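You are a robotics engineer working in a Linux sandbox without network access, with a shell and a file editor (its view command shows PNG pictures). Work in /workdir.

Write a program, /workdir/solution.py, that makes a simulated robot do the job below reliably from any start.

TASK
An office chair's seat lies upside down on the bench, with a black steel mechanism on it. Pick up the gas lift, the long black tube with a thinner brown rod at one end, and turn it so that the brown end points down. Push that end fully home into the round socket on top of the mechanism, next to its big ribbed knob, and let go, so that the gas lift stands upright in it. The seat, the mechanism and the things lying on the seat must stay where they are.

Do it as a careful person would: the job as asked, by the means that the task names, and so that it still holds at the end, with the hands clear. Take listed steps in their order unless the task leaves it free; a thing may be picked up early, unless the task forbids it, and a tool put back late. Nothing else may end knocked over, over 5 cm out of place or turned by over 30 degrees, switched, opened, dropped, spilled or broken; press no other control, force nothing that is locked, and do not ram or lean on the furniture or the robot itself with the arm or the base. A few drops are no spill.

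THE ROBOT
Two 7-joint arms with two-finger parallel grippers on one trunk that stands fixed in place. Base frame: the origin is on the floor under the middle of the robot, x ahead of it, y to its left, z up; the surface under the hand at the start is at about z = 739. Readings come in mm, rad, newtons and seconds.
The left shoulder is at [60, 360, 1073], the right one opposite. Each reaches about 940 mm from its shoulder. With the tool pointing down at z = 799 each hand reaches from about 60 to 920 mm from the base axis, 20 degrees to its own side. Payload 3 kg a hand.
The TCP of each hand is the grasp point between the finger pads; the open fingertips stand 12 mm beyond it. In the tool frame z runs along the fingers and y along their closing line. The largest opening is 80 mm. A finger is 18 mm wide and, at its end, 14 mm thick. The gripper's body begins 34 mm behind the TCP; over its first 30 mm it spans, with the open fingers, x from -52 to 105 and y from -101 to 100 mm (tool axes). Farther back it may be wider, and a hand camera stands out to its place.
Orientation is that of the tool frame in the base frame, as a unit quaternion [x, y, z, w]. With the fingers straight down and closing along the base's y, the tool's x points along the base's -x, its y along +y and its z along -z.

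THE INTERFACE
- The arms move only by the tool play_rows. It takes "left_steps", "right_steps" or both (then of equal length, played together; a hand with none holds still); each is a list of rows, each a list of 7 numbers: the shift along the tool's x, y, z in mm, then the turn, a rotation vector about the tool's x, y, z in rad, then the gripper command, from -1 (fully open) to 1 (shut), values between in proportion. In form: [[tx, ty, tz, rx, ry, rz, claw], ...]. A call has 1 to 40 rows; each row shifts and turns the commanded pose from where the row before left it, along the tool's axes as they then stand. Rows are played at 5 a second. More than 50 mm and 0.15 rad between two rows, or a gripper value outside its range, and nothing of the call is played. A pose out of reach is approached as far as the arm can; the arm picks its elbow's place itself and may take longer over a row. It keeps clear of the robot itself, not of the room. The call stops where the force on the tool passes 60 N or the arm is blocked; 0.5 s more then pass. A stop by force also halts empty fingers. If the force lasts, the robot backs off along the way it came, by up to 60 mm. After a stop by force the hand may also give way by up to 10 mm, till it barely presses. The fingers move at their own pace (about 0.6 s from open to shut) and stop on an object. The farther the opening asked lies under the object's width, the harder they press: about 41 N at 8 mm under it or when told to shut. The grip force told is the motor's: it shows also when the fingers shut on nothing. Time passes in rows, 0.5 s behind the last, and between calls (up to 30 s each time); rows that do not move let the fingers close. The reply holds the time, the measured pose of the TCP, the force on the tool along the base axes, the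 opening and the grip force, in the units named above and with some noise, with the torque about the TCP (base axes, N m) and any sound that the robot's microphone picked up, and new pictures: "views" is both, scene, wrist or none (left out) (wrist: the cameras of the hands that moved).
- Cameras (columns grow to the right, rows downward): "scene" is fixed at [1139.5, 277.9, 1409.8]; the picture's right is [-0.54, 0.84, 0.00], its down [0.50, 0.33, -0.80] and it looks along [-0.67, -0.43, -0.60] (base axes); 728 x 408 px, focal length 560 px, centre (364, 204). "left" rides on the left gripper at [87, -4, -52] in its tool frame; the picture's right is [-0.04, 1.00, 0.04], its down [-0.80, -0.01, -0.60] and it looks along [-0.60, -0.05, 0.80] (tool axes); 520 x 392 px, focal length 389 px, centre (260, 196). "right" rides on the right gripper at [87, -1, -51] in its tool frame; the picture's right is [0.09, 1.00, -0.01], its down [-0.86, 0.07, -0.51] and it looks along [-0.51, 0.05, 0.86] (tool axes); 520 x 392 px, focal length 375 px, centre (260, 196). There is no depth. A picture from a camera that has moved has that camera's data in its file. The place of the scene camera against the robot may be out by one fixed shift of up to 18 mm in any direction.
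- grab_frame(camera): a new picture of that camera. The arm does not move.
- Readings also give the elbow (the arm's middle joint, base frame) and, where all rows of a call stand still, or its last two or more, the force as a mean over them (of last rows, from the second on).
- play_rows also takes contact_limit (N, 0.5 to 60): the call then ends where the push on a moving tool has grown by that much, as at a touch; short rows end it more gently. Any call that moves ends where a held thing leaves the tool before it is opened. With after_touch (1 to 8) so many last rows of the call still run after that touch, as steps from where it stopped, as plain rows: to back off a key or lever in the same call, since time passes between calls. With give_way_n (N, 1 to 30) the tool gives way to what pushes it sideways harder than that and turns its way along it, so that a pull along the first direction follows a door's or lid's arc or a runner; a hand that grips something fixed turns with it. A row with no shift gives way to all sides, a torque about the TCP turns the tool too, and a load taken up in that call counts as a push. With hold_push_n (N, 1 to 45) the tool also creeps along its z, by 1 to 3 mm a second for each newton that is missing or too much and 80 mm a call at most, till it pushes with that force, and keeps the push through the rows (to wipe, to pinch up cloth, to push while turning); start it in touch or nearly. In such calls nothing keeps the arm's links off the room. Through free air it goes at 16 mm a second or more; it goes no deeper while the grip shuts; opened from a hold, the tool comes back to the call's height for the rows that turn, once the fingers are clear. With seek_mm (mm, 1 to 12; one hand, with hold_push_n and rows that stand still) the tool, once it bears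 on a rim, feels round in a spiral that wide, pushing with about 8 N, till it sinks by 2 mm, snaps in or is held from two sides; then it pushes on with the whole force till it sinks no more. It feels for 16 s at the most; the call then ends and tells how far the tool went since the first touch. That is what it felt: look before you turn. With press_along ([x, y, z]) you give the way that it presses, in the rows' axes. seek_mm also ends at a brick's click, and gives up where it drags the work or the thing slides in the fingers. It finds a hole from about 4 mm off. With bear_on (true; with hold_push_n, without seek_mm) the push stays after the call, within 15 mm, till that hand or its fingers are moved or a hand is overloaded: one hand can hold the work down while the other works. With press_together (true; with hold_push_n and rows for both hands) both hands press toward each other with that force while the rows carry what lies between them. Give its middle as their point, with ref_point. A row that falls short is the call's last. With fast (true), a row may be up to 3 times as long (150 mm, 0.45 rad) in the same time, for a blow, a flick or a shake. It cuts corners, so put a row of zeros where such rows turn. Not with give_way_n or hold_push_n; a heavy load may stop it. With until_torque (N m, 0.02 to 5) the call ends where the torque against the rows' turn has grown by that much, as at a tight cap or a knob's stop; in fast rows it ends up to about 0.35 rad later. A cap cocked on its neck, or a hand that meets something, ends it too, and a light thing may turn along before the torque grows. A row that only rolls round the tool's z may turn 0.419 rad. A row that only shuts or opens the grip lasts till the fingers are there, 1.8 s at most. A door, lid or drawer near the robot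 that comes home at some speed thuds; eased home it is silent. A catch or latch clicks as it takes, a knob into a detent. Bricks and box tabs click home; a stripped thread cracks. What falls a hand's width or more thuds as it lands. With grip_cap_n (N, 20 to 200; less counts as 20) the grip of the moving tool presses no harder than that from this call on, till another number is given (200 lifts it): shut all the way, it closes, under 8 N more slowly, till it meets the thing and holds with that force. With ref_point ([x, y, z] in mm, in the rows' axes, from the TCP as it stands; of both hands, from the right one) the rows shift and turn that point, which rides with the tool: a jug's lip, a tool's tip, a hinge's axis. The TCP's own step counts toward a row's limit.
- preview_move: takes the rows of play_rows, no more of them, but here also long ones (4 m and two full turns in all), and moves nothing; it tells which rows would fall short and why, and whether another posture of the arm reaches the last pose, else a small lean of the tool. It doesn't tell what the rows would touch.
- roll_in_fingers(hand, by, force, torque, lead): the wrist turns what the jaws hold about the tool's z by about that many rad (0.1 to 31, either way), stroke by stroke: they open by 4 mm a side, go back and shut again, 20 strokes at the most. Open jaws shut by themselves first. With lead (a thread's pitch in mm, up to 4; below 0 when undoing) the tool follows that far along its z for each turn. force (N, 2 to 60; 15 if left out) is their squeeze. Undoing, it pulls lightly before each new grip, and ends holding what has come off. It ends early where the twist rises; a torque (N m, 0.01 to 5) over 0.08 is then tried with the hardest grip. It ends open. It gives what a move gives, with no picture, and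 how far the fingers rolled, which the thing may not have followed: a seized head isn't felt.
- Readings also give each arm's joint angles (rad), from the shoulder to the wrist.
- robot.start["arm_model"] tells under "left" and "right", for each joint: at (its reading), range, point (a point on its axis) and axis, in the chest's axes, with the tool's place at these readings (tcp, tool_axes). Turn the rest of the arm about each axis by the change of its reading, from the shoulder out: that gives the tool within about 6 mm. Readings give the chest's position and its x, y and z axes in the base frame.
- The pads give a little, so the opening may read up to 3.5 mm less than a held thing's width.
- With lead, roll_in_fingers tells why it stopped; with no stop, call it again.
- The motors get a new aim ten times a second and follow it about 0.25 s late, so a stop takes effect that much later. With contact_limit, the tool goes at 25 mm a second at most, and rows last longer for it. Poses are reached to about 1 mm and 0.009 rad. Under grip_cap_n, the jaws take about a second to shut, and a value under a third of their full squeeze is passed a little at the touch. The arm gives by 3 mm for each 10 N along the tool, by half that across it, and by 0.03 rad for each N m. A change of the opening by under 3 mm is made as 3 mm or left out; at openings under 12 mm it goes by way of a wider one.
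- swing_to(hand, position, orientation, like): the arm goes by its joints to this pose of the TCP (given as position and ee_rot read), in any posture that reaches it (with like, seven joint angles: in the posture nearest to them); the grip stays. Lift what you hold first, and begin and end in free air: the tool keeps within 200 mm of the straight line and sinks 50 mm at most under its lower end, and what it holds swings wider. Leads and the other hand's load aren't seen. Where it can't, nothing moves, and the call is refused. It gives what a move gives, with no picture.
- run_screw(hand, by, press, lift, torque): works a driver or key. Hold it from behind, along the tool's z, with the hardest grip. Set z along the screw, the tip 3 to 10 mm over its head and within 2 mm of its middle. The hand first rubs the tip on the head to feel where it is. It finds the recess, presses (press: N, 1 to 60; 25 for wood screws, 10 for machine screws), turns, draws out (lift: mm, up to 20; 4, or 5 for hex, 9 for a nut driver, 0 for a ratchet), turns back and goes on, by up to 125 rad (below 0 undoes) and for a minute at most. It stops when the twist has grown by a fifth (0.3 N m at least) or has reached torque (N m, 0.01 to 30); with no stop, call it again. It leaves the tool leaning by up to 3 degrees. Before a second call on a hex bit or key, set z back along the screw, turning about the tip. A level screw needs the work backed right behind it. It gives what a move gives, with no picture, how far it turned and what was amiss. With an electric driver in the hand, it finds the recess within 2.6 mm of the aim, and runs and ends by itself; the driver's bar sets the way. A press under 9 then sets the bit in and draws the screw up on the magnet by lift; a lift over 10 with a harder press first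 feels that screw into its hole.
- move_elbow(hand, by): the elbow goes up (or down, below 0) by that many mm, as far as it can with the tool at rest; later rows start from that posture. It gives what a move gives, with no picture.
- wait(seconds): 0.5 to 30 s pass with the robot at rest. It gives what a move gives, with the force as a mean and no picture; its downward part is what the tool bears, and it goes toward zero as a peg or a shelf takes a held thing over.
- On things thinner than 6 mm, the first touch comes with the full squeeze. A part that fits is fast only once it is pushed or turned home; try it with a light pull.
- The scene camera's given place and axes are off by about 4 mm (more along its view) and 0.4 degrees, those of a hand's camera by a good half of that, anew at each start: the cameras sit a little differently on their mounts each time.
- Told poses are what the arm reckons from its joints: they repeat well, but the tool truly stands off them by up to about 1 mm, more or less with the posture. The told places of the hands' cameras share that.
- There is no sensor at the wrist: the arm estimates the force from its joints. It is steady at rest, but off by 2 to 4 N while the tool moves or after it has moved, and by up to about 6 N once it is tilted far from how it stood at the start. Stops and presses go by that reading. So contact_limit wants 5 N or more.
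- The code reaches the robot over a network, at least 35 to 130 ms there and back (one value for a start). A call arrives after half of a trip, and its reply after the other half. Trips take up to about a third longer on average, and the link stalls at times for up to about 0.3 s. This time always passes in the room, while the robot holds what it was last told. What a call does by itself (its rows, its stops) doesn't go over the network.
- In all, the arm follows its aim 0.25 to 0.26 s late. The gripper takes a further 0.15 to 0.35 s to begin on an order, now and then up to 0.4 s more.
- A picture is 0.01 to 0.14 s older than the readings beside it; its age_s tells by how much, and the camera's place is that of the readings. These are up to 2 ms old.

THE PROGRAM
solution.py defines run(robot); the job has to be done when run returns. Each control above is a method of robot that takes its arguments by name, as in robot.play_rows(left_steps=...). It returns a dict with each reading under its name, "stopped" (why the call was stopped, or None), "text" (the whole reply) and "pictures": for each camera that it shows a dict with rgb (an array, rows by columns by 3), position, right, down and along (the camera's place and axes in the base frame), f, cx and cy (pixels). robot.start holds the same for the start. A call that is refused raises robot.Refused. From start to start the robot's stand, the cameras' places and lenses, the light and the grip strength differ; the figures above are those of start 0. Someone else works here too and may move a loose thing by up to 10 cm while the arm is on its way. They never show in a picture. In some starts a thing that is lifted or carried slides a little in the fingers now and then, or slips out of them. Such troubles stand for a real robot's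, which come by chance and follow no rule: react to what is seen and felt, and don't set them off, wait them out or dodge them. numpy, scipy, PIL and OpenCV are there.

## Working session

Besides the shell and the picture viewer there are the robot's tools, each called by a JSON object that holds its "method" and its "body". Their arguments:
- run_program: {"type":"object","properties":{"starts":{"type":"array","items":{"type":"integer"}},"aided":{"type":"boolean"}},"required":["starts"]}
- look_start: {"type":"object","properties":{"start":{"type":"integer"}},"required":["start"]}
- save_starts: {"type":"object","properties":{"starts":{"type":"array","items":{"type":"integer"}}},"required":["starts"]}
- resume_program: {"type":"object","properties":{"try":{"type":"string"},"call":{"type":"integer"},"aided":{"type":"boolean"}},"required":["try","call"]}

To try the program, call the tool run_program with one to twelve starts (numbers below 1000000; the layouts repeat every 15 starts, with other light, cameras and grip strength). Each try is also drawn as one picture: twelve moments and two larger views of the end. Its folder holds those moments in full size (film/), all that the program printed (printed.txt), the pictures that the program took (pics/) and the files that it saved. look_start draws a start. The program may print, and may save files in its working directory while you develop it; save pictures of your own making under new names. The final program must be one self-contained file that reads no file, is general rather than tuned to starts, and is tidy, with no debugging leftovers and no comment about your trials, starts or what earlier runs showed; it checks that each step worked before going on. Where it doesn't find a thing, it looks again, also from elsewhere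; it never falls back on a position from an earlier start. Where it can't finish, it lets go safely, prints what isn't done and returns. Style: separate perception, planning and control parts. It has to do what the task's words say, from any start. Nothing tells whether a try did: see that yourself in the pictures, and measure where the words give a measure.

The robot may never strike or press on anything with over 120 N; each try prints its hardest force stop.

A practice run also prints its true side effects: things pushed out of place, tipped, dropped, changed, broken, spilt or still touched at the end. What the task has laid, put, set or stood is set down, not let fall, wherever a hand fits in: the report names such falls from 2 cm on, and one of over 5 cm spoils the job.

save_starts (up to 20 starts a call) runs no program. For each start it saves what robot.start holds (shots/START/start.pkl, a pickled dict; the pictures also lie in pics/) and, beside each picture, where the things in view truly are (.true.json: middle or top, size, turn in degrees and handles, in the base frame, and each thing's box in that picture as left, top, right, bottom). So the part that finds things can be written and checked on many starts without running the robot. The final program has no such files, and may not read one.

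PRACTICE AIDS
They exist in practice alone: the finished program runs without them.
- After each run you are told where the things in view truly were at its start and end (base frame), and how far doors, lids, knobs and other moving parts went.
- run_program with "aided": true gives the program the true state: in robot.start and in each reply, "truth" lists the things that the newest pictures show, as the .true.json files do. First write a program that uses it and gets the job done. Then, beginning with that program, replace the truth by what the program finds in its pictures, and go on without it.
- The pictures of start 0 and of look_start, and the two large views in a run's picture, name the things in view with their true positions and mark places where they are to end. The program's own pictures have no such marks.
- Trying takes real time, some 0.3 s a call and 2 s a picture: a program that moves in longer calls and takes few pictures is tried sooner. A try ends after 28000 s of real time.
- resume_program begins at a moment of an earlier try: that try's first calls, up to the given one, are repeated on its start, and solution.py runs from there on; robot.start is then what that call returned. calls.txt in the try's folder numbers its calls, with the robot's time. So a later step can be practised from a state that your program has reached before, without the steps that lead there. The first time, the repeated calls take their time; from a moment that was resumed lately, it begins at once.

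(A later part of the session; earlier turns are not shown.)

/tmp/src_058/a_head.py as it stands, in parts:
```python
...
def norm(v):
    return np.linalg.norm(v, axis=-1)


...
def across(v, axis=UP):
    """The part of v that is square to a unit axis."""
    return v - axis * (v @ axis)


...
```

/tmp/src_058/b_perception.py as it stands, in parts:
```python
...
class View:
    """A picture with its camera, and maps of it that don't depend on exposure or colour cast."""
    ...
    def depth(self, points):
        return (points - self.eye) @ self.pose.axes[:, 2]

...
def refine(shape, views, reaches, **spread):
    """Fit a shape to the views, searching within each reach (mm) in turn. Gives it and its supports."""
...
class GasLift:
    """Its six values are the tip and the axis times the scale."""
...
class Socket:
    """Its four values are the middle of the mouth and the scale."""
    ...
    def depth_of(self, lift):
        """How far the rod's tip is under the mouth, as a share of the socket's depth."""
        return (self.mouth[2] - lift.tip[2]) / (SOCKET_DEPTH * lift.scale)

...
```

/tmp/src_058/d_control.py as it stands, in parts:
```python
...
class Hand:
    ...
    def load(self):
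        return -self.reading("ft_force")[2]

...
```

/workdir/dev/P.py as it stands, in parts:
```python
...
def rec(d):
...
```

```bash
cd /workdir && cp /tmp/solution_058.py solution.py && cat src/b_perception.py
```

```text
# ======================================================================================================
# Perception
# ======================================================================================================

class View:
    """A picture with its camera, and maps of it that don't depend on exposure or colour cast."""

    def __init__(self, picture):
        axes = np.column_stack([picture[name] for name in ("right", "down", "along")])
        self.pose = Pose(np.array(picture["position"], float), Rotation.from_matrix(axes).as_matrix())
        self.pivot = self.eye
        self.focal = picture["f"]
        self.centre = np.array([picture["cx"], picture["cy"]]) - 0.5
        rgb = np.asarray(picture["rgb"], np.float32)
        self.size = np.array(rgb.shape[1::-1])
        grey = cv2.GaussianBlur(rgb.mean(axis=2), (0, 0), 0.7)
        self.grey = grey / max(float(np.median(grey)), 1.0)
        tint = -np.diff(np.log(cv2.GaussianBlur(rgb, (0, 0), 1.1) + 8.0), axis=2)
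        tint -= np.median(tint, axis=(0, 1))
        self.brown = np.clip(cv2.GaussianBlur(tint, (0, 0), 0.8).min(axis=2) / 0.1, 0.0, 1.0)
        self.shades = np.dstack([2.0 * np.sqrt(self.grey), tint]).astype(np.float32)

    def pinned(self, seen, place):
        """This view, shifted so that what it shows at one point lies at a place. Near there it is exact."""
        view = copy(self)
        view.pose, view.pivot = self.pose.shifted(place - seen), place
        return view

    @property
    def eye(self):
        return self.pose.position

    def depth(self, points):
        return (points - self.eye) @ self.pose.axes[:, 2]

    def pixels_per_mm(self, points):
        return self.focal / np.maximum(self.depth(points), 20.0)

    def project(self, points):
        return self.centre + ((points - self.eye) @ self.pose.axes[:, :2]) * self.pixels_per_mm(points)[..., None]

    def shows(self, points, border=3):
        pixels = self.project(points)
        return (self.depth(points) > 20.0) & np.all((pixels > border) & (pixels < self.size - border), axis=-1)

    def rays(self, pixels):
        return unit((pixels - self.centre) / self.focal @ self.pose.axes[:, :2].T + self.pose.axes[:, 2])

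    def sample(self, image, points):
        """Values of one of this view's maps at an array of points in space."""
        pixels = self.project(points).reshape(len(points), -1, 2).astype(np.float32)
        values = cv2.remap(image, pixels, None, cv2.INTER_LINEAR, borderMode=cv2.BORDER_REPLICATE)
        return values.reshape(points.shape[:-1] + image.shape[2:])

    def error_at(self, point):
        """How far off, across its line of sight, this view may place a point."""
        return 0.1 + 0.005 * norm(point - self.pivot)


@dataclass(frozen=True)
class Sighting:
    """What one view tells of a shape: linear equations in its values, and how well it matched (0 to 1)."""
    equations: list
    support: float


def solve(equations):
    """Least squares over equations (coefficients, value, error)."""
    coefficients, values, errors = (np.array(column, float) for column in zip(*equations))
    return np.linalg.lstsq(coefficients / errors[:, None], values / errors, rcond=None)[0]


def refine(shape, views, reaches, **spread):
    """Fit a shape to the views, searching within each reach (mm) in turn. Gives it and its supports."""
    prior = shape.prior(**spread)
    for reach in reaches:
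        sightings = [shape.sighting(view, reach) for view in views]
        shape = shape.from_values(solve(prior + [e for s in sightings if s.support > shape.SEEN for e in s.equations]))
    return shape, np.array([sighting.support for sighting in sightings])


@dataclass(frozen=True)
class GasLift:
    """Its six values are the tip and the axis times the scale."""
    tip: np.ndarray
    axis: np.ndarray
    scale: float = 1.0

    SEEN = 0.3      # the least support of a sighting that counts
    PIECE = 14.0    # the length over which edges are averaged
    EDGE = 0.005    # the change of shade, per pixel, of a faint edge

    @staticmethod
    def from_values(values):
        return GasLift(values[:3], unit(values[3:]), float(np.clip(norm(values[3:]), 0.75, 1.3)))

    def point(self, station):
        return self.tip + np.multiply.outer(np.asarray(station) * self.scale, self.axis)

    def radius(self, station):
        return np.interp(station, *PROFILE) * self.scale

    def station(self, point):
        return float((point - self.tip) @ self.axis) / self.scale

    def tilt(self):
        return angle_between(self.axis, UP)

    def placed(self, pose):
        return GasLift(pose.place(self.tip), pose.axes @ self.axis, self.scale)

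    def bottom(self):
        """The height of what it stands or lies on."""
        return min(self.tip[2], self.point(BAND)[2] - self.radius(BAND))

    def standing_at(self, level):
        return GasLift(np.r_[self.tip[:2], level], self.axis, self.scale)

    def gap(self, other):
        """The largest distance between like points of two gas lifts."""
        return float(norm(self.point([0.0, LENGTH]) - other.point([0.0, LENGTH])).max())

    @staticmethod
    def on_plane(station, normal, point, error):
        return np.r_[normal, station * normal], normal @ point, error

    def prior(self, station=BAND, shift=30.0, slide=30.0, turn=0.2, rescale=0.06, hinge=(0.0, 0.0, 0.0)):
        """Equations that keep a fit near this gas lift's point at a station, axis and scale, and square to a hinge."""
        ways = axes_from(self.axis, np.eye(3)[np.argmin(np.abs(self.axis))]).T
        places = [self.on_plane(station, way, self.point(station), e) for way, e in zip(ways, (shift, shift, slide))]
        spans = [(np.r_[0.0 * way, way], way @ self.axis * self.scale, e)
                 for way, e in zip(ways, (turn, turn, rescale))]
        return places + spans + [(np.r_[0.0, 0.0, 0.0, hinge], 0.0, 0.015)]

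    def facing(self, view):
        """The distance from the axis to the eye, the direction to it, and the direction across both."""
        to_eye = across(view.eye - self.tip, self.axis)
        return max(norm(to_eye), 2.0 * TUBE_RADIUS), unit(to_eye), np.cross(self.axis, unit(to_eye))

    def visible_pieces(self, view):
        """The stations of the pieces whose both flanks a view shows, and their apparent half widths."""
        distance, _, side = self.facing(view)
        hidden = max(self.station(view.eye) - ROD_END, 0.0) / distance * TUBE_RADIUS
        stations = np.r_[np.arange(10.0, ROD_END - 10.0 - hidden, self.PIECE),
                         np.arange(BAND + 20.0, LENGTH - 10.0, self.PIECE)]
        widths = self.radius(stations) / np.sqrt(1.0 - (self.radius(stations) / distance) ** 2)
        shown = view.shows(self.point(stations) + np.multiply.outer([widths, -widths], side)).all(axis=0)
        return stations[shown], widths[shown]

    def piece_evidence(self, view, station, widths, shifts):
        """For each trial width and sideways shift of a piece: how well it has two flanks, and a brown middle.

        Only sharp edges in pairs count, because a highlight is stronger than either flank."""
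        offsets = np.arange(shifts[0] - 2.0 * widths[-1], shifts[-1] + 2.0 * widths[-1], shifts[1] - shifts[0])
        spine = self.point(station + self.PIECE * np.linspace(-0.5, 0.5, 12))
        strip = spine[:, None] + np.outer(offsets, self.facing(view)[2])
        pixel = 1.0 / view.pixels_per_mm(self.point(station))
        slope = norm(np.gradient(view.sample(view.shades, strip).mean(axis=0), offsets, axis=0)) * pixel
        around = np.interp(offsets + max(1.5 * pixel, 1.0) * np.array([[-1.0], [1.0]]), offsets, slope).mean(axis=0)
        sharp = np.maximum(slope - around, 1e-5)
        left, right = (np.interp(shifts + sign * widths[:, None], offsets, sharp) for sign in (-1.0, 1.0))
        flanks = 1.0 / (1.0 + self.EDGE / left + self.EDGE / right)
        if station > ROD_END:
            return flanks, 0.0 * shifts
        brown = view.sample(view.brown, strip).mean(axis=0)
        inside, left, right = (np.interp(shifts + widths.mean() * np.array(at)[:, None], offsets, brown).mean(axis=0)
                               for at in ((-0.7, -0.35, 0.0, 0.35, 0.7), (-1.7, -1.3), (1.3, 1.7)))
        return flanks, inside - np.maximum(left, right)

    def sighting(self, view, reach):
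        """Try every straight course within reach (mm) to either side, at several widths."""
        stations, widths = self.visible_pieces(view)
        if len(stations) < 4:
            return Sighting([], 0.0)
        shifts = np.linspace(-reach, reach, 41 + 2 * int(reach))
        factors = np.linspace(0.9, 1.1, 17)
        flanks, brown = map(np.array, zip(*(self.piece_evidence(view, station, width * factors, shifts)
                                            for station, width in zip(stations, widths))))
        share = (stations - stations[0]) / (stations[-1] - stations[0])
        first, last = np.indices((len(shifts), len(shifts))).reshape(2, -1)
        courses = np.rint(np.outer(1.0 - share, first) + np.outer(share, last)).astype(int)
        totals = sum(score[:, course] for score, course in zip(flanks + brown[:, None], courses))
        factor, best = np.unravel_index(np.argmax(totals), totals.shape)
        pieces, course = np.arange(len(stations)), courses[:, best]

        support = flanks[pieces, factor, course].mean()
        on_rod = stations < 0.75 * ROD_END
        if on_rod.sum() > 2:
            support = np.sqrt(support * max(brown[pieces, course][on_rod].mean(), 0.0))

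        distance, near, side = self.facing(view)
        ends = self.point(stations[[0, -1]]) + np.outer(shifts[course[[0, -1]]], side)
        normal, axis = unit(np.cross(*(ends - view.eye))), unit(ends[1] - ends[0])
        sideways = [self.on_plane(s, normal, view.eye, view.error_at(end)) for s, end in zip(stations[[0, -1]], ends)]
        by_width = (np.r_[near, stations.mean() * near + distance / factors[factor] / self.scale * self.axis],
                    near @ view.eye, distance * (0.02 + 0.08 / view.pixels_per_mm(ends).max()))
        seen = GasLift(ends[0] - axis * stations[0] * self.scale, axis, self.scale)
        return Sighting(sideways + [by_width] + seen.landmarks(view, 2.0 * reach + 6.0), float(support))

    def landmarks(self, view, reach):
        """Equations from where, along the axis, a view shows the rod's brown tip and the tube's brown band."""
        _, near, side = self.facing(view)
        shifts = np.arange(-reach - 15.0, reach + 15.0, 0.5)
        equations = []
        for station, arc, pattern in ((0.0, 0.6, ((-6, -1), (-2, -1), (2, 1), (6, 1))),
                                      (BAND, 1.2, ((-11, -1), (-1, 1), (1, 1), (9, -1)))):
            turns = np.linspace(-arc, arc, 13)
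            spokes = (np.outer(np.cos(turns), near) + np.outer(np.sin(turns), side)) * self.radius(station)
            arcs = self.point(station + shifts)[:, None] + spokes
            brown = view.sample(view.brown, arcs).mean(axis=1)
            match = sum(sign * np.interp(shifts + at, shifts, brown) for at, sign in pattern) / 2.0
            match = np.convolve(match, np.ones(9) / 9.0, "same") * (np.abs(shifts) < reach)
            mark = arcs[np.argmax(match), len(turns) // 2]
            if match.max() > 0.2 and view.shows(mark, border=10):
                equations.append(self.on_plane(station, unit(np.cross(side, mark - view.eye)),
                                               view.eye - near * self.radius(station), 2.0 + view.error_at(mark)))
        return equations


def best_ring(view, middle, radii, reach, step, dark_inside):
    """The level ring that best follows edges, with its centre reach[0] to reach[1] mm from middle.

    Gives its centre, its radius and how well it matched (0 to 1)."""
    def plane(extent):
        offsets = step * np.arange(-np.ceil(extent / step) - 2, np.ceil(extent / step) + 3)
        return offsets + 1j * offsets[:, None]

    def place(spots):
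        return middle + np.stack([spots.real, spots.imag, 0.0 * spots.real], axis=-1)

    spots, spokes = plane(reach[1] + radii.max()), plane(radii.max())
    pixel = 1.0 / view.pixels_per_mm(middle)
    patch = cv2.GaussianBlur(view.sample(view.grey, place(spots)), (0, 0), 0.5 * pixel / step)
    slope = (np.gradient(patch, axis=1) + 1j * np.gradient(patch, axis=0)) * pixel / step
    order = 1 if dark_inside else 2
    field = np.exp(1j * order * np.angle(slope)) * np.abs(slope) / (np.abs(slope) + 0.03)
    allowed = (np.abs(spots) >= reach[0]) & (np.abs(spots) <= reach[1])
    matches = []
    for radius in radii:
        weight = np.exp(-((np.abs(spokes) - radius) / step) ** 2)
        ring = np.exp(1j * order * np.angle(spokes)) * weight / weight.sum()
        matches.append(allowed * sum(cv2.filter2D(part(field).astype(np.float32), -1, part(ring).astype(np.float32))
                                     for part in (np.real, np.imag)))
    size, row, column = np.unravel_index(np.argmax(matches), np.shape(matches))
    return place(spots[row, column]), radii[size], float(matches[size][row, column])


@dataclass(frozen=True)
class Socket:
    """Its four values are the middle of the mouth and the scale."""
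    mouth: np.ndarray
    scale: float = 1.0

    SEEN = 0.45     # the least support of a sighting that counts
    BLUR = 0.6      # by so many pixels the dark mouth looks smaller than it is

    @staticmethod
    def from_values(values):
        return Socket(values[:3], float(np.clip(values[3], 0.75, 1.3)))

    def prior(self, shift=30.0, rise=30.0, rescale=0.06):
        return list(zip(np.eye(4), np.r_[self.mouth, self.scale], (shift, shift, rise, rescale)))

    def sighting(self, view, reach):
        if not view.shows(self.mouth, border=10):
            return Sighting([], 0.0)
        blur = self.BLUR / view.pixels_per_mm(self.mouth)
        radii = SOCKET_RADIUS * self.scale * np.linspace(0.88, 1.12, 9) - blur
        mouth, radius, support = best_ring(view, self.mouth, radii, (0.0, reach), 0.3 + 0.02 * reach, True)
        ray, distance = unit(mouth - view.eye), norm(mouth - view.eye)
        equations = [(np.r_[way, 0.0], way @ mouth, view.error_at(mouth))
                     for way in axes_from(ray, [1.0, 0.0, 1.0]).T[:2]]
        range_error = distance * (0.02 + 0.03 / view.pixels_per_mm(mouth))
        by_size = np.r_[ray, -distance * SOCKET_RADIUS / (radius + blur)], ray @ view.eye, range_error
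        return Sighting(equations + [by_size], support)

    def knob_sightings(self, views):
        """The middle of the knob's round top, from each view that shows it next to this socket."""
        radii = KNOB_RADIUS * self.scale * np.linspace(0.9, 1.1, 5)
        reach = KNOB_DISTANCE * self.scale * np.array([0.85, 1.15])
        rings = [best_ring(view, self.mouth + UP * KNOB_RIM * self.scale, radii, reach, 1.4, False)
                 for view in views if view.shows(self.mouth)]
        return [middle for middle, _, support in rings if support > 0.55]

    def may_have_moved_to(self, place):
        return norm(across(place - self.mouth)) < 150.0 and abs(place[2] - self.mouth[2]) < 35.0

    def seat_is_under(self, lift):
        return norm(across(lift.tip - self.mouth)) < LEVER_REACH * lift.scale

    def depth_of(self, lift):
        """How far the rod's tip is under the mouth, as a share of the socket's depth."""
        return (self.mouth[2] - lift.tip[2]) / (SOCKET_DEPTH * lift.scale)

    def bears(self, lift):
        """Whether the gas lift stands upright on this socket. How deep is not asked: a hidden tip can't be placed."""
        centred = norm(across(lift.tip - self.mouth)) < SOCKET_RADIUS
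        return centred and lift.tilt() < UPRIGHT_TILT and self.depth_of(lift) > -0.5


def brown_streaks(view):
    """Rays to the two ends of each longish brown patch."""
    mask = cv2.morphologyEx((view.brown > 0.55).astype(np.uint8), cv2.MORPH_CLOSE, np.ones((3, 3)))
    count, labels, stats, _ = cv2.connectedComponentsWithStats(cv2.morphologyEx(mask, cv2.MORPH_OPEN, np.ones((5, 5))))
    streaks = []
    for label in 1 + np.argsort(-stats[1:count, cv2.CC_STAT_AREA])[:14]:
        pixels = np.argwhere(labels == label)[:, ::-1].astype(float)
        middle = pixels.mean(axis=0)
        variances, directions = np.linalg.eigh(np.cov(pixels.T))
        if len(pixels) > 80 and variances[1] > 2.5 * variances[0]:
            ends = np.percentile((pixels - middle) @ directions[:, 1], [3, 97])
            streaks.append(view.rays(middle + np.outer(ends, directions[:, 1])))
    return streaks


def streak_in_space(eyes, streaks):
    """The two ends of a streak seen from several eyes, or None if the sightings don't agree."""
    ends = []
    for end in (0, 1):
        planes = unit([np.cross(*streak) for streak in streaks])
        cuts = np.cross(planes, [streak[end] for streak in streaks])
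        normals = np.vstack([planes, 0.12 * cuts])
        levels = np.sum(normals * np.vstack([eyes, eyes]), axis=1)
        point = np.linalg.lstsq(normals, levels, rcond=None)[0]
        ranges = [(point - eye) @ streak[end] for eye, streak in zip(eyes, streaks)]
        if norm(normals @ point - levels) > 6.0 or min(ranges) < 80.0 or max(ranges) > 1400.0:
            return None
        ends.append(point)
    return ends


def colour_match(lift, views):
    """How much browner the views are along a gas lift's rod than along its tube."""
    rod, tube = lift.point(np.linspace((10.0, BAND + 20.0), (ROD_END - 10.0, LENGTH - 20.0), 12).T)
    return sum(sign * np.mean(view.sample(view.brown, part) * view.shows(part))
               for view in views for part, sign in ((rod, 1.0), (tube, -1.0)))


def gas_lift_guesses(views):
    """Gas lifts along the brown streaks that two views agree on, the likeliest and no two alike."""
    guesses = []
    for (first, streaks_a), (second, streaks_b) in combinations([(v, brown_streaks(v)) for v in views], 2):
        if norm(first.eye - second.eye) < 60.0:
            continue
        for a, b, order in product(streaks_a, streaks_b, (1, -1)):
            ends = streak_in_space([first.eye, second.eye], [a, b[::order]])
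            if ends and 60.0 < norm(ends[1] - ends[0]) < 230.0:
                guesses += [GasLift(tip, unit(other - tip)) for tip, other in (ends, ends[::-1])]

    distinct = []
    for guess in sorted(guesses, key=lambda lift: -colour_match(lift, views)):
        if len(distinct) < 16 and all(guess.gap(other) > 40.0 for other in distinct):
            distinct.append(guess)
    return distinct


def find_gas_lift(views, least_support):
    """The best match for the gas lift in any pose, if at least two views show it that well; else None."""
    def fit(guess):
        lift, supports = refine(guess, views, (20.0, 12.0, 8.0))
        pieces = np.array([len(lift.visible_pieces(view)[0]) for view in views])
        match = supports ** 4 @ pieces if 0.85 < lift.scale < 1.17 else 0.0
        return match, np.sum((supports > least_support) & (pieces > 7)), lift

    def best(fits):
        return max(fits, key=lambda entry: entry[0], default=(0.0, 0, None))

    score, good_views, lift = first = best(map(fit, gas_lift_guesses(views)))
    if score:
        end_for_end = GasLift(lift.point(ROD_END), -lift.axis)
        score, good_views, lift = best([first, fit(end_for_end)])
    return lift if score and good_views > 1 else None


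def dark_mouths(view):
    """Dark patches that look like a level circle, each as the way from the eye to a mouth of scale 1."""
    found = []
    for level in (0.22, 0.3, 0.4, 0.55, 0.15):
        contours, _ = cv2.findContours((view.grey < level).astype(np.uint8), cv2.RETR_LIST, cv2.CHAIN_APPROX_NONE)
        for contour in contours:
            if not 25.0 < -cv2.contourArea(contour, oriented=True) < 6000.0:
                continue
            rays = view.rays(contour[:, 0].astype(float))
            if rays[:, 2].max() > -0.25:
                continue
            flat = rays[:, :2] / -rays[:, 2:]
            middle = np.linalg.lstsq(np.c_[2.0 * flat, np.ones(len(flat))], norm(flat) ** 2, rcond=None)[0][:2]
            radii = norm(flat - middle) + 0.5 / (view.focal * -rays[:, 2])
            way = np.r_[middle, -1.0] * SOCKET_RADIUS / radii.mean()
            if radii.std() < 0.1 * radii.mean() and norm(way) < 1500.0 \
                    and all(angle_between(way, other) > 0.01 for other in found):
                sizes = SOCKET_RADIUS * np.linspace(0.8, 1.4, 13)
                mouth, radius, support = best_ring(view, view.eye + way, sizes, (0.0, 4.0), 0.7, True)
                if support > Socket.SEEN:
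                    radius += Socket.BLUR / view.pixels_per_mm(mouth)
                    found.append((mouth - view.eye) * SOCKET_RADIUS / radius)
    return found


def find_socket(views, known):
    """The socket next to its knob, from at least two views, or None. If it is known already, it must be near there."""
    tried, best, best_score = [], None, 0.0
    for (first, mouths_a), (second, mouths_b) in combinations([(v, dark_mouths(v)) for v in views], 2):
        for a, b in product(mouths_a, mouths_b):
            scales = np.linalg.lstsq(np.column_stack([a, -b]), second.eye - first.eye, rcond=None)[0]
            mouth = first.eye + a * scales[0]
            if norm(second.eye + b * scales[1] - mouth) > 12.0 or np.abs(scales - 1.0).max() > 0.25 \
                    or angle_between(a, b) < 0.12 or any(norm(mouth - other) < 20.0 for other in tried) \
                    or (known and not known.may_have_moved_to(mouth)):
                continue
            tried.append(mouth)
            socket, supports = refine(Socket(mouth, float(scales.mean())), views, (14.0, 8.0))
            score, good_views = np.sum(supports ** 4), [view for view, support in zip(views, supports) if support > 0.6]
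            if score > best_score and len(socket.knob_sightings(good_views)) > 1:
                best, best_score = socket, score
    return best


def find_knob(socket, views):
    """The middle of the knob's top, from the views in which the socket was found."""
    return np.median(socket.knob_sightings(views), axis=0)


def follow_gas_lift(lift, station, view):
    """The gas lift corrected by one more view, or None if that view doesn't show it about there."""
    free, supports = refine(lift, [view], (16.0, 8.0), station=station, turn=0.03, rescale=0.01)
    allowed = 9.0 + 0.03 * norm(view.eye - lift.point(station))
    band = free.point(BAND) + free.radius(BAND) * free.facing(view)[1]
    if view.shows(band, border=35):
        marks = len(free.landmarks(view, 15.0))
        shown = marks and supports[0] + 0.05 * marks > 0.6
    else:
        shown = supports[0] > 0.5
    if not shown or norm(across(free.point(station) - lift.point(station))) > allowed:
        return None
    return refine(lift, [view], (16.0, 6.0), station=station, shift=4.0, slide=5.0, turn=0.02, rescale=0.015)[0]


def between_pads(lift, tool, width):
    """The gas lift in the frame of a tool that has shut on it: the pads centre it and measure its scale."""
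    seen, in_plane = lift.placed(tool.inverse()), np.array([1.0, 0.0, 1.0])
    station, axis = lift.station(tool.position), unit(seen.axis * in_plane)
    scale = float(lift.scale * (width + PAD_GIVE) / (2.0 * lift.radius(station)))
    return GasLift(seen.point(station) * in_plane - station * scale * axis, axis, scale)


def locate_held(held, tool, views):
    """The gas lift that a tool holds, which may have slid down or swung between the pads since it was last seen."""
    def fit(guess, pivot, shift):
        found, supports = refine(GasLift(guess.tip, guess.axis, held.scale), views, (25.0, 10.0, 4.0),
                                 station=pivot, shift=shift, rescale=0.005, hinge=tool.axes[:, 1])
        return GasLift(found.tip, found.axis, held.scale), supports

    lift, station = held.placed(tool), held.station(np.zeros(3))
    slides = np.arange(0.0, LENGTH - station + 25.0, 50.0)
    fits = [fit(GasLift(lift.point(-slide), lift.axis), station + slide, 3.0) for slide in slides]
    best, supports = max(fits, key=lambda entry: entry[1].sum())
    if np.sum(supports > 0.55) > 1:
        return best
    elsewhere = find_gas_lift(views, 0.57)
    if elsewhere is None:
        raise Trouble("the gas lift is not to be seen in the hand")
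    return fit(elsewhere, BAND, 30.0)[0]


def locate_together(socket, held, tool, views):
    """The socket, and the gas lift that a tool holds, as the same views show them.

    Each view is pinned to the socket first, so that the camera's error cancels between the two."""
    socket, supports = refine(socket, views, (16.0, 8.0), shift=10.0, rise=3.0, rescale=0.05)
    if supports.min() < 0.6:
        socket = find_socket(views, socket)
    if socket is None:
        raise Trouble("the socket is not to be seen")
    views = [view.pinned(refine(socket, [view], (8.0, 2.0), rise=0.01)[0].mouth, socket.mouth) for view in views]
    return socket, locate_held(held, tool, views)


def check_gas_lift(lift, views):
    """The gas lift as the views show it very near the given one, or None."""
    lift, supports = refine(lift, views, (12.0, 5.0), station=0.0, shift=3.0, slide=5.0, rescale=0.005)
    return lift if supports.min() > 0.5 else None
```

```bash
cd /workdir && cat src/c_planning.py; cat dev/T; cat dev/res215.py
```

```text
# ======================================================================================================
# Planning
# ======================================================================================================

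@dataclass(frozen=True)
class Build:
    """What planning needs to know of an arm. inward is the sign of y that points to the other arm."""
    shoulder: np.ndarray
    inward: float
    camera: Pose

    def viewing_pose(self, eye, target):
        along = unit(target - eye)
        return Pose(eye, axes_from(along, np.cross(UP, along))) @ self.camera.inverse()

    def from_shoulder(self, offset):
        return self.shoulder + np.array([1.0, self.inward, 1.0]) * offset

    def rest_pose(self):
        return Pose(self.from_shoulder([370.0, 0.0, 180.0]), axes_from(-UP, [-1.0, 0.0, 0.0]))

    def halfway_home(self, pose):
        """A pose on the way to rest at which the fingers still slant to the same side."""
        turn = rotation(-azimuth(pose.position - self.shoulder) * UP)
        return Pose((pose.position + self.rest_pose().position) / 2.0, turn @ pose.axes)

    def lookouts(self, eyes, target):
        return [self.viewing_pose(self.from_shoulder(eye), target) for eye in eyes]

    def beyond(self, pose):
        """A pose a little farther out. If the arm reaches that too, its elbow won't lock straight."""
        return pose.shifted(20.0 * unit(pose.position - self.shoulder))

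    def level_yaw(self, point, slant):
        return azimuth(point - self.shoulder) + self.inward * slant

    def slants_outward(self, pose):
        return self.inward * np.cross(pose.position - self.shoulder, pose.axes[:, 2])[2] < 0.0

    def watch_arcs(self, socket, holder_yaw):
        """Arcs of poses that look at the socket, each well clear of a hand that holds the gas lift over it."""
        for first, last in ((125, 175), (110, 160), (97, 143), (85, 125), (75, 112), (62, 104), (58, 94)):
            yaws = holder_yaw + self.inward * np.radians(np.linspace(first, last, 3))
            yield [self.viewing_pose(socket.mouth - WATCH_RANGE * heading(yaw, WATCH_DIP), socket.mouth + 50.0 * UP)
                   for yaw in yaws]


@dataclass(frozen=True)
class Grip:
    """A way to take the gas lift: where along it, from which direction, and from how far to look on the way."""
    station: float
    way: np.ndarray
    stand_offs: tuple
    spare_opening: float

    def pose(self, lift):
        camera_side = lift.axis if self.station > ROD_END else -lift.axis
        return Pose(lift.point(self.station), axes_from(across(self.way, lift.axis), camera_side)).backed(1.0)

    def entry(self, lift):
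        """A pose before the grip, higher than the things on the bench and clear of a gas lift that has been moved."""
        return self.pose(lift).backed(230.0).at_height(max(lift.tip[2] + 280.0, lift.point(LENGTH)[2] + 50.0))

    def opening(self, lift):
        return min(2.0 * lift.radius(self.station) + self.spare_opening, FULL_OPENING)


def side_grip(station, yaw):
    return Grip(station, heading(yaw), (200.0, 120.0, 65.0), FULL_OPENING)


def top_grip(station, lean):
    return Grip(station, unit(lean - UP), (220.0, 130.0, 65.0), 17.0)


def side_towards(lift, point):
    """The level direction across a lying gas lift that faces a point."""
    side = unit(np.cross(lift.axis, UP))
    return side * np.copysign(1.0, side @ (point - lift.tip))


def grips_for(build, lift, socket):
    """Ways to pick the gas lift up, best first.

    A standing one is reached high up and from over the seat, where nothing tall keeps the hand from going down it.
    A lying one is taken at its centre of mass, with the wrist leaning so that the hand's body clears the seat,
    or at worst by its near end."""
    outward = unit(across(lift.point(BALANCE_STATION) - build.shoulder))
    if lift.tilt() < STANDING_TILT:
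        slants = np.copysign(PICKING_SLANTS, np.cross(outward, lift.tip - socket.mouth)[2])
        return [side_grip(HIGH_STATION, azimuth(outward) + slant) for slant in slants]
    to_seat = side_towards(lift, socket.mouth)
    near_end = min(END_STATIONS, key=lambda station: norm(lift.point(station) - build.shoulder))
    leans = (0.18 * to_seat, 0.35 * to_seat, 0.0 * to_seat, 0.5 * outward)
    return [top_grip(BALANCE_STATION, lean) for lean in leans] + [top_grip(near_end, 0.35 * outward + leans[0])]


def rolling_strokes(lift, socket, count):
    """Where shut fingertips bear on top of a lying tube, stroke by stroke, and their shift away from the seat.

    The tube rolls half as far as the fingertips go."""
    shift = -36.0 * side_towards(lift, socket.mouth)
    pose = Pose(lift.point(BALANCE_STATION), axes_from(across(-UP, lift.axis), lift.axis))
    on_top = pose.backed(lift.radius(BALANCE_STATION) + FINGERTIP)
    return [on_top.shifted(stroke * shift / 2.0) for stroke in range(count)], shift


def holding_pose(held, tip, axis, way):
    """The tool pose, with the fingers pointing a way, that puts the held gas lift (in the tool's frame) at a place."""
    axes = axes_from(axis, way) @ axes_from(held.axis, [0.0, 0.0, 1.0]).T
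    return Pose(tip - axes @ held.tip, axes)


def upright_pose(held, tip, yaw):
    return holding_pose(held, tip, UP, heading(yaw))


def straightened(held, pose):
    """This pose, turned about the tip of the held gas lift until that is upright."""
    lift = held.placed(pose)
    axes = rotation_onto(lift.axis, UP) @ pose.axes
    return Pose(lift.tip - axes @ held.tip, axes)


def beyond_lever(point, socket, scale, margin):
    """The level shift that takes a point out of the lever's reach by a margin."""
    outward = across(point - socket.mouth)
    return max(LEVER_REACH * scale + margin - norm(outward), 0.0) * unit(outward)


def drawing_shift(lift, station, socket):
    """The level shift that draws a lying gas lift along by one end, with the hand's body clear of the lever."""
    pull = 90.0 * unit(across(lift.point(station) - lift.point(BALANCE_STATION)))
    return pull + beyond_lever(lift.point(station) + pull, socket, lift.scale, 120.0)


def clearing_shift(lift, socket, pull=0.0):
    """The level shift that draws a gas lift along its axis by pull, and its tip out from under the seat's lever."""
    under_lever = lift.tilt() > STANDING_TILT and socket.mouth[2] - lift.tip[2] > SEAT_DEPTH * lift.scale
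    return pull * across(lift.axis) + under_lever * beyond_lever(lift.tip + pull * lift.axis, socket, lift.scale, 40.0)


def righting_yaws(build, lift):
    """Ways for the fingers to point once a lying gas lift is upright, on the side that the wrist can roll to."""
    lies_outward = lift.axis @ heading(build.level_yaw(lift.tip, OUTWARD_SLANTS[0])) > 0.3
    return build.level_yaw(lift.tip, -PICKING_SLANTS if lies_outward else INWARD_SLANTS)


def righting_path(held, pose, socket, yaw, pull):
    """Tip the gas lift up about its tip.

    It stays low and over the strip where it lay, so that it can't fall far or off the bench."""
    lift = held.placed(pose)
    wrist_over_seat = unit(across(lift.tip - socket.mouth)) @ heading(yaw) > 0.5
    draw = clearing_shift(lift, socket, pull) + (70.0 if wrist_over_seat else 10.0) * UP
    tilt = rotation_vector(rotation_onto(lift.axis, UP))
    roll = rotation_vector((rotation(tilt) @ pose.axes).T @ upright_pose(held, lift.tip, yaw).axes)
    path = []
    for share in np.linspace(0.0, 1.0, 7)[1:]:
        axes = rotation(share * tilt) @ pose.axes @ rotation(share * roll)
        path.append(Pose(lift.tip + min(2.0 * share, 1.0) * draw - axes @ held.tip, axes))
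    return path


def raised(held, pose, socket):
    """The pose straight over this one at which the tip is high enough to be carried."""
    return pose.shifted(max(socket.mouth[2] + CARRY_HEIGHT - held.placed(pose).tip[2], 0.0) * UP)


def hoisting_path(held, pose, socket):
    """Clear of the lever and straight up, for an arm that can only turn the gas lift in free air."""
    clear = pose.shifted(clearing_shift(held.placed(pose), socket))
    return [clear, raised(held, clear, socket).shifted(KNOB_HEIGHT * UP)]


def returning_path(held, pose, socket, yaw):
    """The way back down to just over the pose at which the gas lift was picked up."""
    path = [pose.shifted(LIFT_OFF * UP)]
    if held.placed(pose).tilt() > STANDING_TILT:
        path += righting_path(held, path[0], socket, yaw, 0.0)
    return [raised(held, path[-1], socket)] + path[::-1]


def carrying_paths(build, held, tip, socket, knob, slant):
    """Ways from where the tip is to over the socket, best first. They rise only on their last leg.

    The tip is lower than the knob, so it has to go round that. It had better go round the lever too,
    because a load that came down on its paddle would tip the mechanism."""
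    seat = Pose(socket.mouth + CARRY_HEIGHT * UP, axes_from(UP, knob - socket.mouth))
    to_knob, to_lever, _ = seat.inverse().place(tip) / held.scale
    detours = [[(0.0, np.copysign(KNOB_DETOUR, to_lever), 0.0)] if to_knob > 20.0 else []]
    if to_lever > LEVER_REACH and to_knob > -LEVER_DETOUR:
        detours.insert(0, [(-LEVER_DETOUR, LEVER_REACH + 30.0, 0.0)])
    courses = [[seat.place(held.scale * np.array(corner)) for corner in detour] + [socket.mouth + ARRIVAL_HEIGHT * UP]
               for detour in detours]
    return [[upright_pose(held, place, build.level_yaw(place, slant)) for place in course] for course in courses]


def hovering_path(held, pose, hover):
    """Up until the tip is clear, across and upright, and down until the tip is at the hovering place."""
    tip, goal = held.placed(pose).tip, upright_pose(held, hover, azimuth(pose.axes[:, 2]))
    height = max(tip[2], hover[2] + (KNOB_HEIGHT if norm(across(hover - tip)) > 30.0 else 0.0))
    return [pose.shifted((height - tip[2]) * UP), goal.shifted((height - hover[2]) * UP), goal]


def insertion_path(build, held, socket, slant):
    """The way over and into the socket, with some room to spare for corrections."""
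    mouth, yaw = socket.mouth + 20.0 * unit(across(socket.mouth - build.shoulder)), build.level_yaw(socket.mouth, slant)
    return [upright_pose(held, mouth + height * UP, yaw) for height in (2.0 * ARRIVAL_HEIGHT, -2.0 * SOCKET_DEPTH)]


def meeting_place(socket):
    """Where the rod's tip hangs while both hands can reach the tube."""
    return np.array([600.0, 0.0, socket.mouth[2] + CARRY_HEIGHT])


def meeting_yaws(picker, socket, outward):
    """How the hand that picked the gas lift up points at the meeting place, and how the other one does."""
    if outward:
        return picker.level_yaw(meeting_place(socket), OUTWARD_SLANTS[0]), -picker.inward * np.radians(122.0)
    return picker.inward * np.pi / 2.0, -picker.inward * np.pi / 2.0


def free_station(taken):
    """The lowest station at which a second hand has room on the tube."""
    return BALANCE_STATION if taken > BALANCE_STATION + HAND_SPACING - 4.0 else taken + HAND_SPACING
#!/bin/sh
/workdir/dev/S $1 "${2:-find_gas|locate_held|TROUBLE|swing|thud|snap|STOP|stopped|SHORT|raise_upright play}" 260 | sed -e 's/stopped in row \([0-9]*\).*left the tool.*/LEFT \1/' -e 's/stopped in row \([0-9]*\).*/STOP \1/' -e 's/_gas_lift//' -e "s/{'contact_limit': 8.0}/C/" -e "s/'hold_push_n': //" -e 's/ t [0-9.]*//' | grep -v "check_hold<.* w " | cut -c1-${3:-140}

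_co=Job.carry_on; _first=[1]
def _carry_on(self):
    if _first:
        _first.pop()
        h=self.holder
        h.easy_posture=np.array([0.065,-0.187,0.059,2.288,0.012,1.042,0.115]); self.watcher.easy_posture=np.array([0.251,-0.248,0.126,2.257,0.031,1.131,0.36])
        h.claw=1.0; h.grip_opening=63.7
        self.socket=Socket(np.array([791.33,86.74,805.97]),0.943); self.knob=np.array([712.,93,830]); self.bench_level=663.
        self.held=between_pads(GasLift(h.pose.position-198*UP,UP,0.958),h.pose,46.9)
        self.origin=(h,None,None)
        self.check_hold()
    return _co(self)
Job.carry_on=_carry_on
```

```bash
cd /workdir && cat > dev/tiltstat.py <<'E'
import re,glob,numpy as np
A=[]
for f in sorted(glob.glob('runs/0[345]*/log.txt')):
    t=open(f).read()
    m=re.findall(r'>> check_gas_lift lift \[(.*?)\] ax \[(.*?)\]',t)
    if m: A.append(np.array(m[-1][1].split(),float)[:2])
A=np.array(A); n=np.linalg.norm(A,axis=1)
print(len(A),A.mean(0),A.std(0),np.percentile(n,[50,90,100]))
from collections import Counter
C=Counter()
for f in sorted(glob.glob('runs/0[2345]*/log.txt')):
    L=[l for l in open(f) if 'push_home' in l or 'lower_into' in l]
    seq=[]
    for l in L:
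        m=re.search(r"hold_push_n': ([\d.]+)",l)
        if m: seq.append(m.group(1)+('S' if 'snap' in l else ''))
        elif 'snap' in l: seq.append('earlyS')
    C[' '.join(seq)]+=1
for k,v in C.most_common(): print(v,k)
E
python dev/tiltstat.py
```

```text
134 [-0.66156716  0.32320896] [0.41418479 1.10568045] [1.21395795 1.96265252 3.14428052]
118 25.0S 8.0
24 
16 25.0 35.0S 8.0
7 earlyS 25.0 8.0
3 20.0 8.0 26.0S 8.0
1 20.0 8.0 26.0 8.0 32.0S 8.0
1 20.0 8.0 26.0 8.0 32.0 8.0 38.0 8.0 45.0 8.0 20.0 8.0 26.0 8.0 32.0 8.0 38.0 8.0 45.0 8.0 20.0 8.0 26.0 8.0 32.0 8.0 38.0 8.0 45.0S 8.0
1 20.0 8.0 26.0 8.0 32.0 8.0 38.0 8.0 45.0 8.0 20.0 8.0 26.0 8.0 32.0 8.0 38.0 8.0 45.0 8.0 20.0 8.0 26.0 8.0 32.0 8.0 38.0 8.0 45.0 8.0 20.0 8.0 26.0 8.0 32.0 8.0 38.0 8.0 45.0 8.0 20.0 8.0 26.0 8.0 32.0 8.0 38.0 8.0 45.0 8.0 20.0 8.0 26.0 8.0 32.0 8.0 38.0 8.0 45.0 8.0
1 earlyS 20.0 8.0
1 25.0 35.0 45.0S 8.0
1 25.0 35.0 45.0 8.0 25.0S 8.0
```

```bash
cd /workdir && for f in runs/05[2-6]*/log.txt; do echo -n "$(dirname $f | cut -d/ -f2) "; grep '>> check_gas_lift' $f | tail -1 | cut -c22-120; done; cat dev/k1.py; ls dev
```

```text
052_start15  lift [789.48  59.35 875.48] ax [-0.83  2.23 57.25] k 1.063 err tip [ 4.48 -5.65  8.98] s260 [0.46 
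052_start34  lift [801.32 193.47 876.07] ax [-1.24 -0.76 57.28] k 1.080 err tip [3.32 4.47 7.57] s260 [-2.76  0
053_start279  lift [735.43 128.13 886.03] ax [-0.43 -1.05 57.29] k 1.071 err tip [2.43 2.13 7.53] s260 [ 0.32 -3
054_start279  lift [735.26 136.15 886.28] ax [-0.39 -1.28 57.28] k 1.065 err tip [3.26 4.15 7.78] s260 [ 1.35 -2
055_start1000  lift [813.31 117.1  874.67] ax [-0.61  1.83 57.27] k 1.080
055_start223  lift [778.6   65.44 860.56] ax [-0.64  1.15 57.28] k 1.035
055_start224  lift [760.98  80.13 878.43] ax [-0.4   2.26 57.25] k 1.060
055_start230  lift [740.26  92.91 888.55] ax [-0.76 -1.11 57.28] k 1.065
055_start245  lift [740.89  84.42 892.75] ax [-0.51  1.96 57.26] k 1.063
055_start251  lift [722.87 252.83 878.21] ax [-0.17  2.06 57.26] k 1.069
055_start260  lift [739.83  83.89 892.17] ax [-0.47  1.98 57.26] k 1.070
055_start275  lift [736.73  84.53 890.66] ax [-0.58  1.76 57.27] k 1.065
055_start278  lift [773.85  44.04 879.97] ax [-1.04  2.23 57.25] k 1.077
055_start279  lift [733.53 128.19 884.81] ax [-0.36  1.63 57.28] k 1.057
055_start281  lift [723.61 252.84 878.77] ax [-0.39  3.12 57.21] k 1.082
055_start49  lift [800.09 183.51 872.23] ax [-0.36  1.96 57.27] k 1.079
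056_start1000  lift [813.38 116.03 873.81] ax [-0.72  1.64 57.27] k 1.085
056_start11  lift [724.27 253.9  877.18] ax [-0.44  1.57 57.28] k 1.073
056_start112  lift [751.1  188.62 829.09] ax [-0.56  0.8  57.29] k 1.002
056_start124  lift [859.71 198.15 762.59] ax [-1.15 -1.01 57.28] k 0.929
056_start162  lift [764.72 195.58 816.91] ax [-0.64  0.98 57.29] k 1.004
056_start215 056_start229  lift [803.07 192.15 876.71] ax [-1.78 -1.55 57.25] k 1.075
056_start245  lift [740.41  84.29 891.74] ax [-0.39  1.92 57.27] k 1.069
056_start271  lift [785.45 206.86 799.96] ax [-1.05 -1.51 57.27] k 0.963
056_start278  lift [772.08  39.76 880.03] ax [-1.13  1.8  57.26] k 1.067
056_start279  lift [733.48 128.09 884.6 ] ax [-0.33  1.55 57.28] k 1.057
056_start34  lift [801.37 192.87 874.17] ax [-1.26 -1.16 57.27] k 1.082
import sys; sys.path.insert(0,'dev')
from P import *
ims=[]
for d in sys.argv[1:]:
    R=rec('runs/'+d); c=0
    for i,(n,a,r) in enumerate(R):
        if n=='locate_held' and r is None:
            held,tool,V=a; L=held.placed(tool)
            print(d,i,'expected tip',L.tip,'station',held.station(np.zeros(3)),'tool',tool.position,[v.eye for v in V])
            if c==0:
              for v in V:
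                im=draw(v.pic,L); ims.append(np.ascontiguousarray(im[::-1,::-1]) if v.pose.axes[2,1]>0 else im)
            c+=1
save(ims,3)
P.py
S
T
base.py
col.py
e0.py
e1.py
e2.py
e3.py
e4.py
e5.py
e6.py
e7.py
e8.py
e9.py
ed.py
f1.py
f2.py
f3.py
f4.py
g1.py
g2.py
g3.py
g4.py
g5.py
g6.py
g7.py
geo.py
h1.py
h2.py
h3.py
h4.py
k1.py
k2.py
k3.py
lay.py
ld.py
liftoff.py
m.png
m.py
m_left0.png
m_right0.png
m_scene0.png
m_scene1.png
mont.py
o.png
o1.png
old_perception.py
out1.py
reach.py
renew.py
res139.py
res215.py
s2.sh
show.py
slip.py
slip2.py
slipstat.py
sock.py
st1.py
st2.py
sum.sh
t1.py
t2.py
t3.py
t4.py
t5.py
tiltstat.py
tr.py
v1.py
v2.py
v3.py
v4.py
v5.py
v6.py
wrap.py
x1.py
```

```bash
cd /workdir && cat dev/P.py && python - <<'E'
import re
p='src/b_perception.py'; s=open(p).read()
s=s.replace("""        self.pivot = self.eye
""","""        self.pivot, self.floor = self.eye, -np.inf
""")
s=s.replace('''    @property
    def eye(self):''','''    def above(self, floor):
        """This view, without what it shows under a height."""
        view = copy(self)
        view.floor = floor
        return view

    @property
    def eye(self):''')
s=s.replace('''        return (self.depth(points) > 20.0) & np.all((pixels > border) & (pixels < self.size - border), axis=-1)
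''','''        framed = np.all((pixels > border) & (pixels < self.size - border), axis=-1)
        return framed & (self.depth(points) > 20.0) & (points[..., 2] > self.floor)
''')
open(p,'w').write(s)
E
grep -n "shows(" src/*.py
```

```text
import sys,glob; sys.path.insert(0,'dev')
DEBUG=False
exec(compile(open('src/a_head.py').read(),'src/a_head.py','exec')); exec(compile(open('src/b_perception.py').read(),'src/b_perception.py','exec'))
import pickle,time
from ld import load
from mont import mont
from PIL import Image
np.set_printoptions(precision=2,suppress=True,linewidth=220)
def true_lift(T):
    g=np.array(T['gas lift']['centre']); o=np.array(T['gas lift outer tube']['centre']); k=T['gas lift']['size'][2]/180
    a=unit(o-g); return GasLift(g-a*90*k,a,k)
def true_socket(T,k):
    p=np.array(T['tilt housing']['pivot']); return Socket(p+UP*48.8*k,k)
def outline(s,v):
    t=np.linspace(0,2*np.pi,24,endpoint=False)
    if hasattr(s,'mouth'): return s.mouth+np.c_[np.cos(t),np.sin(t),0*t]*SOCKET_RADIUS*s.scale
    e=across(v.eye-s.tip,s.axis); near=unit(e); side=np.cross(s.axis,near); st=np.arange(0,381,10.); r=s.radius(st); w=r/np.sqrt(1-(r/max(norm(e),40))**2)
    t=np.linspace(-1.2,1.2,7)
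    return np.vstack([s.point(st)+np.outer(w,side),s.point(st)-np.outer(w,side)]+[s.point(x)+s.radius(x)*(np.outer(np.cos(t),near)+np.outer(np.sin(t),side)) for x in (0,BAND,LENGTH)])
def draw(pic,*shapes,z=1):
    v=View(pic); im=cv2.resize((255*(pic['rgb']/255.)**0.7).astype(np.uint8),None,fx=z,fy=z,interpolation=cv2.INTER_CUBIC)
    for s,c in zip(shapes,[(255,0,0),(0,255,0),(0,255,255),(255,255,0)]):
        if s is None: continue
        o=outline(s,v)
        for u in v.project(o[v.shows(o)]): cv2.circle(im,tuple(np.round((u+.5)*z-.5).astype(int)),1,c,-1)
    return im
def rec(d):
    pics,R=pickle.load(open(d+'/rec.pkl','rb'))
    def un(x):
        if isinstance(x,tuple):
            if x[0]=='view':
                v=View(pics[x[1]][0]); v.n=x[1]; v.pic=pics[x[1]][0]; T=v.T=pics[x[1]][1]
                try: v.L=true_lift(T); v.S=true_socket(T,v.L.scale)
                except KeyError: v.L=v.S=None
                return v
            return {'lift':GasLift,'socket':Socket,'pose':Pose}[x[0]](*x[1:])
        if isinstance(x,list): return [un(y) for y in x]
        return x
    return [(n,un(a),un(r)) for n,a,r in R]
def save(ims,cols,nm=None): Image.fromarray(mont(ims,cols,nm)).save('dev/o.png')
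def surveys():
    for f in sorted(glob.glob('runs/010_*/survey.pkl')):
        D=pickle.load(open(f,'rb')); T={t['name']:t for t in D[0][1]}; L=true_lift(T); S=true_socket(T,L.scale)
        yield f[5:-11],[View(p[c]) for p,_ in D[1:] for c in('right','left')],L,S
src/b_perception.py:50:    def shows(self, points, border=3):
src/b_perception.py:156:        shown = view.shows(self.point(stations) + np.multiply.outer([widths, -widths], side)).all(axis=0)
src/b_perception.py:223:            if match.max() > 0.2 and view.shows(mark, border=10):
src/b_perception.py:274:        if not view.shows(self.mouth, border=10):
src/b_perception.py:291:                 for view in views if view.shows(self.mouth)]
src/b_perception.py:344:    return sum(sign * np.mean(view.sample(view.brown, part) * view.shows(part))
src/b_perception.py:438:    if view.shows(band, border=35):
```

```bash
cd /workdir && cat > dev/k4.py <<'E'
import sys; sys.path.insert(0,'dev')
from P import *
from multiprocessing import Pool
def one(f):
    try:
        pics,R=pickle.load(open(f,'rb'))
    except Exception: return None
    S=[r for n,a,r in R if n=='locate_together' and r]
    C=[a for n,a,r in R if n=='check_gas_lift']
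    if not S or not C: return None
    sock=Socket(*S[-1][0][1:]); lift=GasLift(*C[-1][0][1:]); V=[View(pics[v[1]][0]) for v in C[-1][1]]
    out=[]
    for fl in (-1e9,sock.mouth[2]+12):
        l,s=refine(lift,[v.above(fl) for v in V],(12.,5.),station=0.0,shift=3.0,slide=5.0,rescale=0.005)
        out.append(np.r_[l.axis[:2]*57.3,s.min(),norm(across(l.tip-sock.mouth)),sock.depth_of(l)])
    return f,out
O=[o for o in Pool(6).map(one,sorted(glob.glob('runs/0[345]*/rec.pkl'))) if o]
A=np.array([o[1] for o in O]); print(len(A))
for k in (0,1):
    a=A[:,k]; print('mean',a.mean(0),'std',a.std(0),'tilt pct',np.percentile(norm(a[:,:2]),[50,90,97,100]),'min',a.min(0),'max',a.max(0))
for i in np.argsort(-norm(A[:,1,:2]))[:6]: print(O[i][0],A[i,1])
E
python dev/k4.py
```

```text
0Traceback (most recent call last):
  File "/workdir/dev/k4.py", line 20, in <module>
    a=A[:,k]; print('mean',a.mean(0),'std',a.std(0),'tilt pct',np.percentile(norm(a[:,:2]),[50,90,97,100]),'min',a.min(0),'max',a.max(0))
      ~^^^^^
IndexError: too many indices for array: array is 1-dimensional, but 2 were indexed
```

```bash
cd /workdir && ls runs/0[345]*/rec.pkl | wc -l; python - <<'E'
import pickle,glob
f=sorted(glob.glob('runs/056*/rec.pkl'))[0]
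pics,R=pickle.load(open(f,'rb'))
for n,a,r in R: print(n,str(r)[:100].replace('\n',' '))
E
```

```text
151
find_gas_lift ('lift', array([ 802.33282916, -236.02750312,  747.43473642]), array([ 0.0117437 , -0.00328034,  0.9
find_socket ('socket', array([808.46233696, 123.17764297, 901.37832177]), 1.102753933676895)
follow_gas_lift ('lift', array([ 806.60831961, -240.22960454,  752.48550783]), array([-0.0024224 , -0.001466  ,  0.9
follow_gas_lift ('lift', array([ 808.63487434, -242.51774919,  754.25451436]), array([-0.00435501,  0.00233589,  0.9
follow_gas_lift ('lift', array([ 809.51760914, -242.75184906,  754.55420474]), array([-7.28980785e-03,  4.51535604e-
locate_held ('lift', array([ 807.22605425, -239.93148474,  881.28170775]), array([ 0.00292125, -0.00738422,  0.9
locate_held ('lift', array([ 807.60956576, -242.26267099,  904.09815037]), array([1.41033754e-03, 3.64068617e-04
locate_together None
locate_held [('socket', array([810.50875574, 123.41086131, 900.93828654]), 1.1386522490413027), ('lift', array([
locate_together None
locate_held [('socket', array([810.37279991, 123.0637888 , 900.2285206 ]), 1.1551718144662497), ('lift', array([
check_gas_lift ('lift', array([813.38084029, 116.03341485, 873.80541435]), array([-0.01259042,  0.02855654,  0.9995
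```

```bash
cd /workdir && sed -i "s/if n=='locate_together' and r\]/if isinstance(r,list)]/" dev/k4.py && python dev/k4.py
```

```text
134
mean [-0.66  0.32  0.81  4.3   0.81] std [0.41 1.11 0.04 1.49 0.11] tilt pct [1.21 1.96 2.36 3.14] min [-1.78 -1.73  0.59  0.32  0.51] max [0.64 3.12 0.91 7.65 1.79]
mean [-0.08 -0.06  0.89  1.51  1.01] std [0.23 0.37 0.04 0.73 0.09] tilt pct [0.37 0.66 0.8  0.99] min [-0.95 -0.97  0.74  0.08  0.65] max [0.4  0.67 0.96 3.62 1.78]
runs/032_start104/rec.pkl [ 0.2  -0.97  0.9   1.77  1.07]
runs/056_start278/rec.pkl [-0.95  0.06  0.92  1.74  0.99]
runs/038_start121/rec.pkl [-0.77 -0.54  0.91  2.86  1.01]
runs/031_start12/rec.pkl [-0.49 -0.73  0.86  3.53  1.02]
runs/046_start245/rec.pkl [-0.02 -0.8   0.95  3.62  1.05]
runs/044_start238/rec.pkl [ 0.4  -0.69  0.87  1.96  1.78]
```

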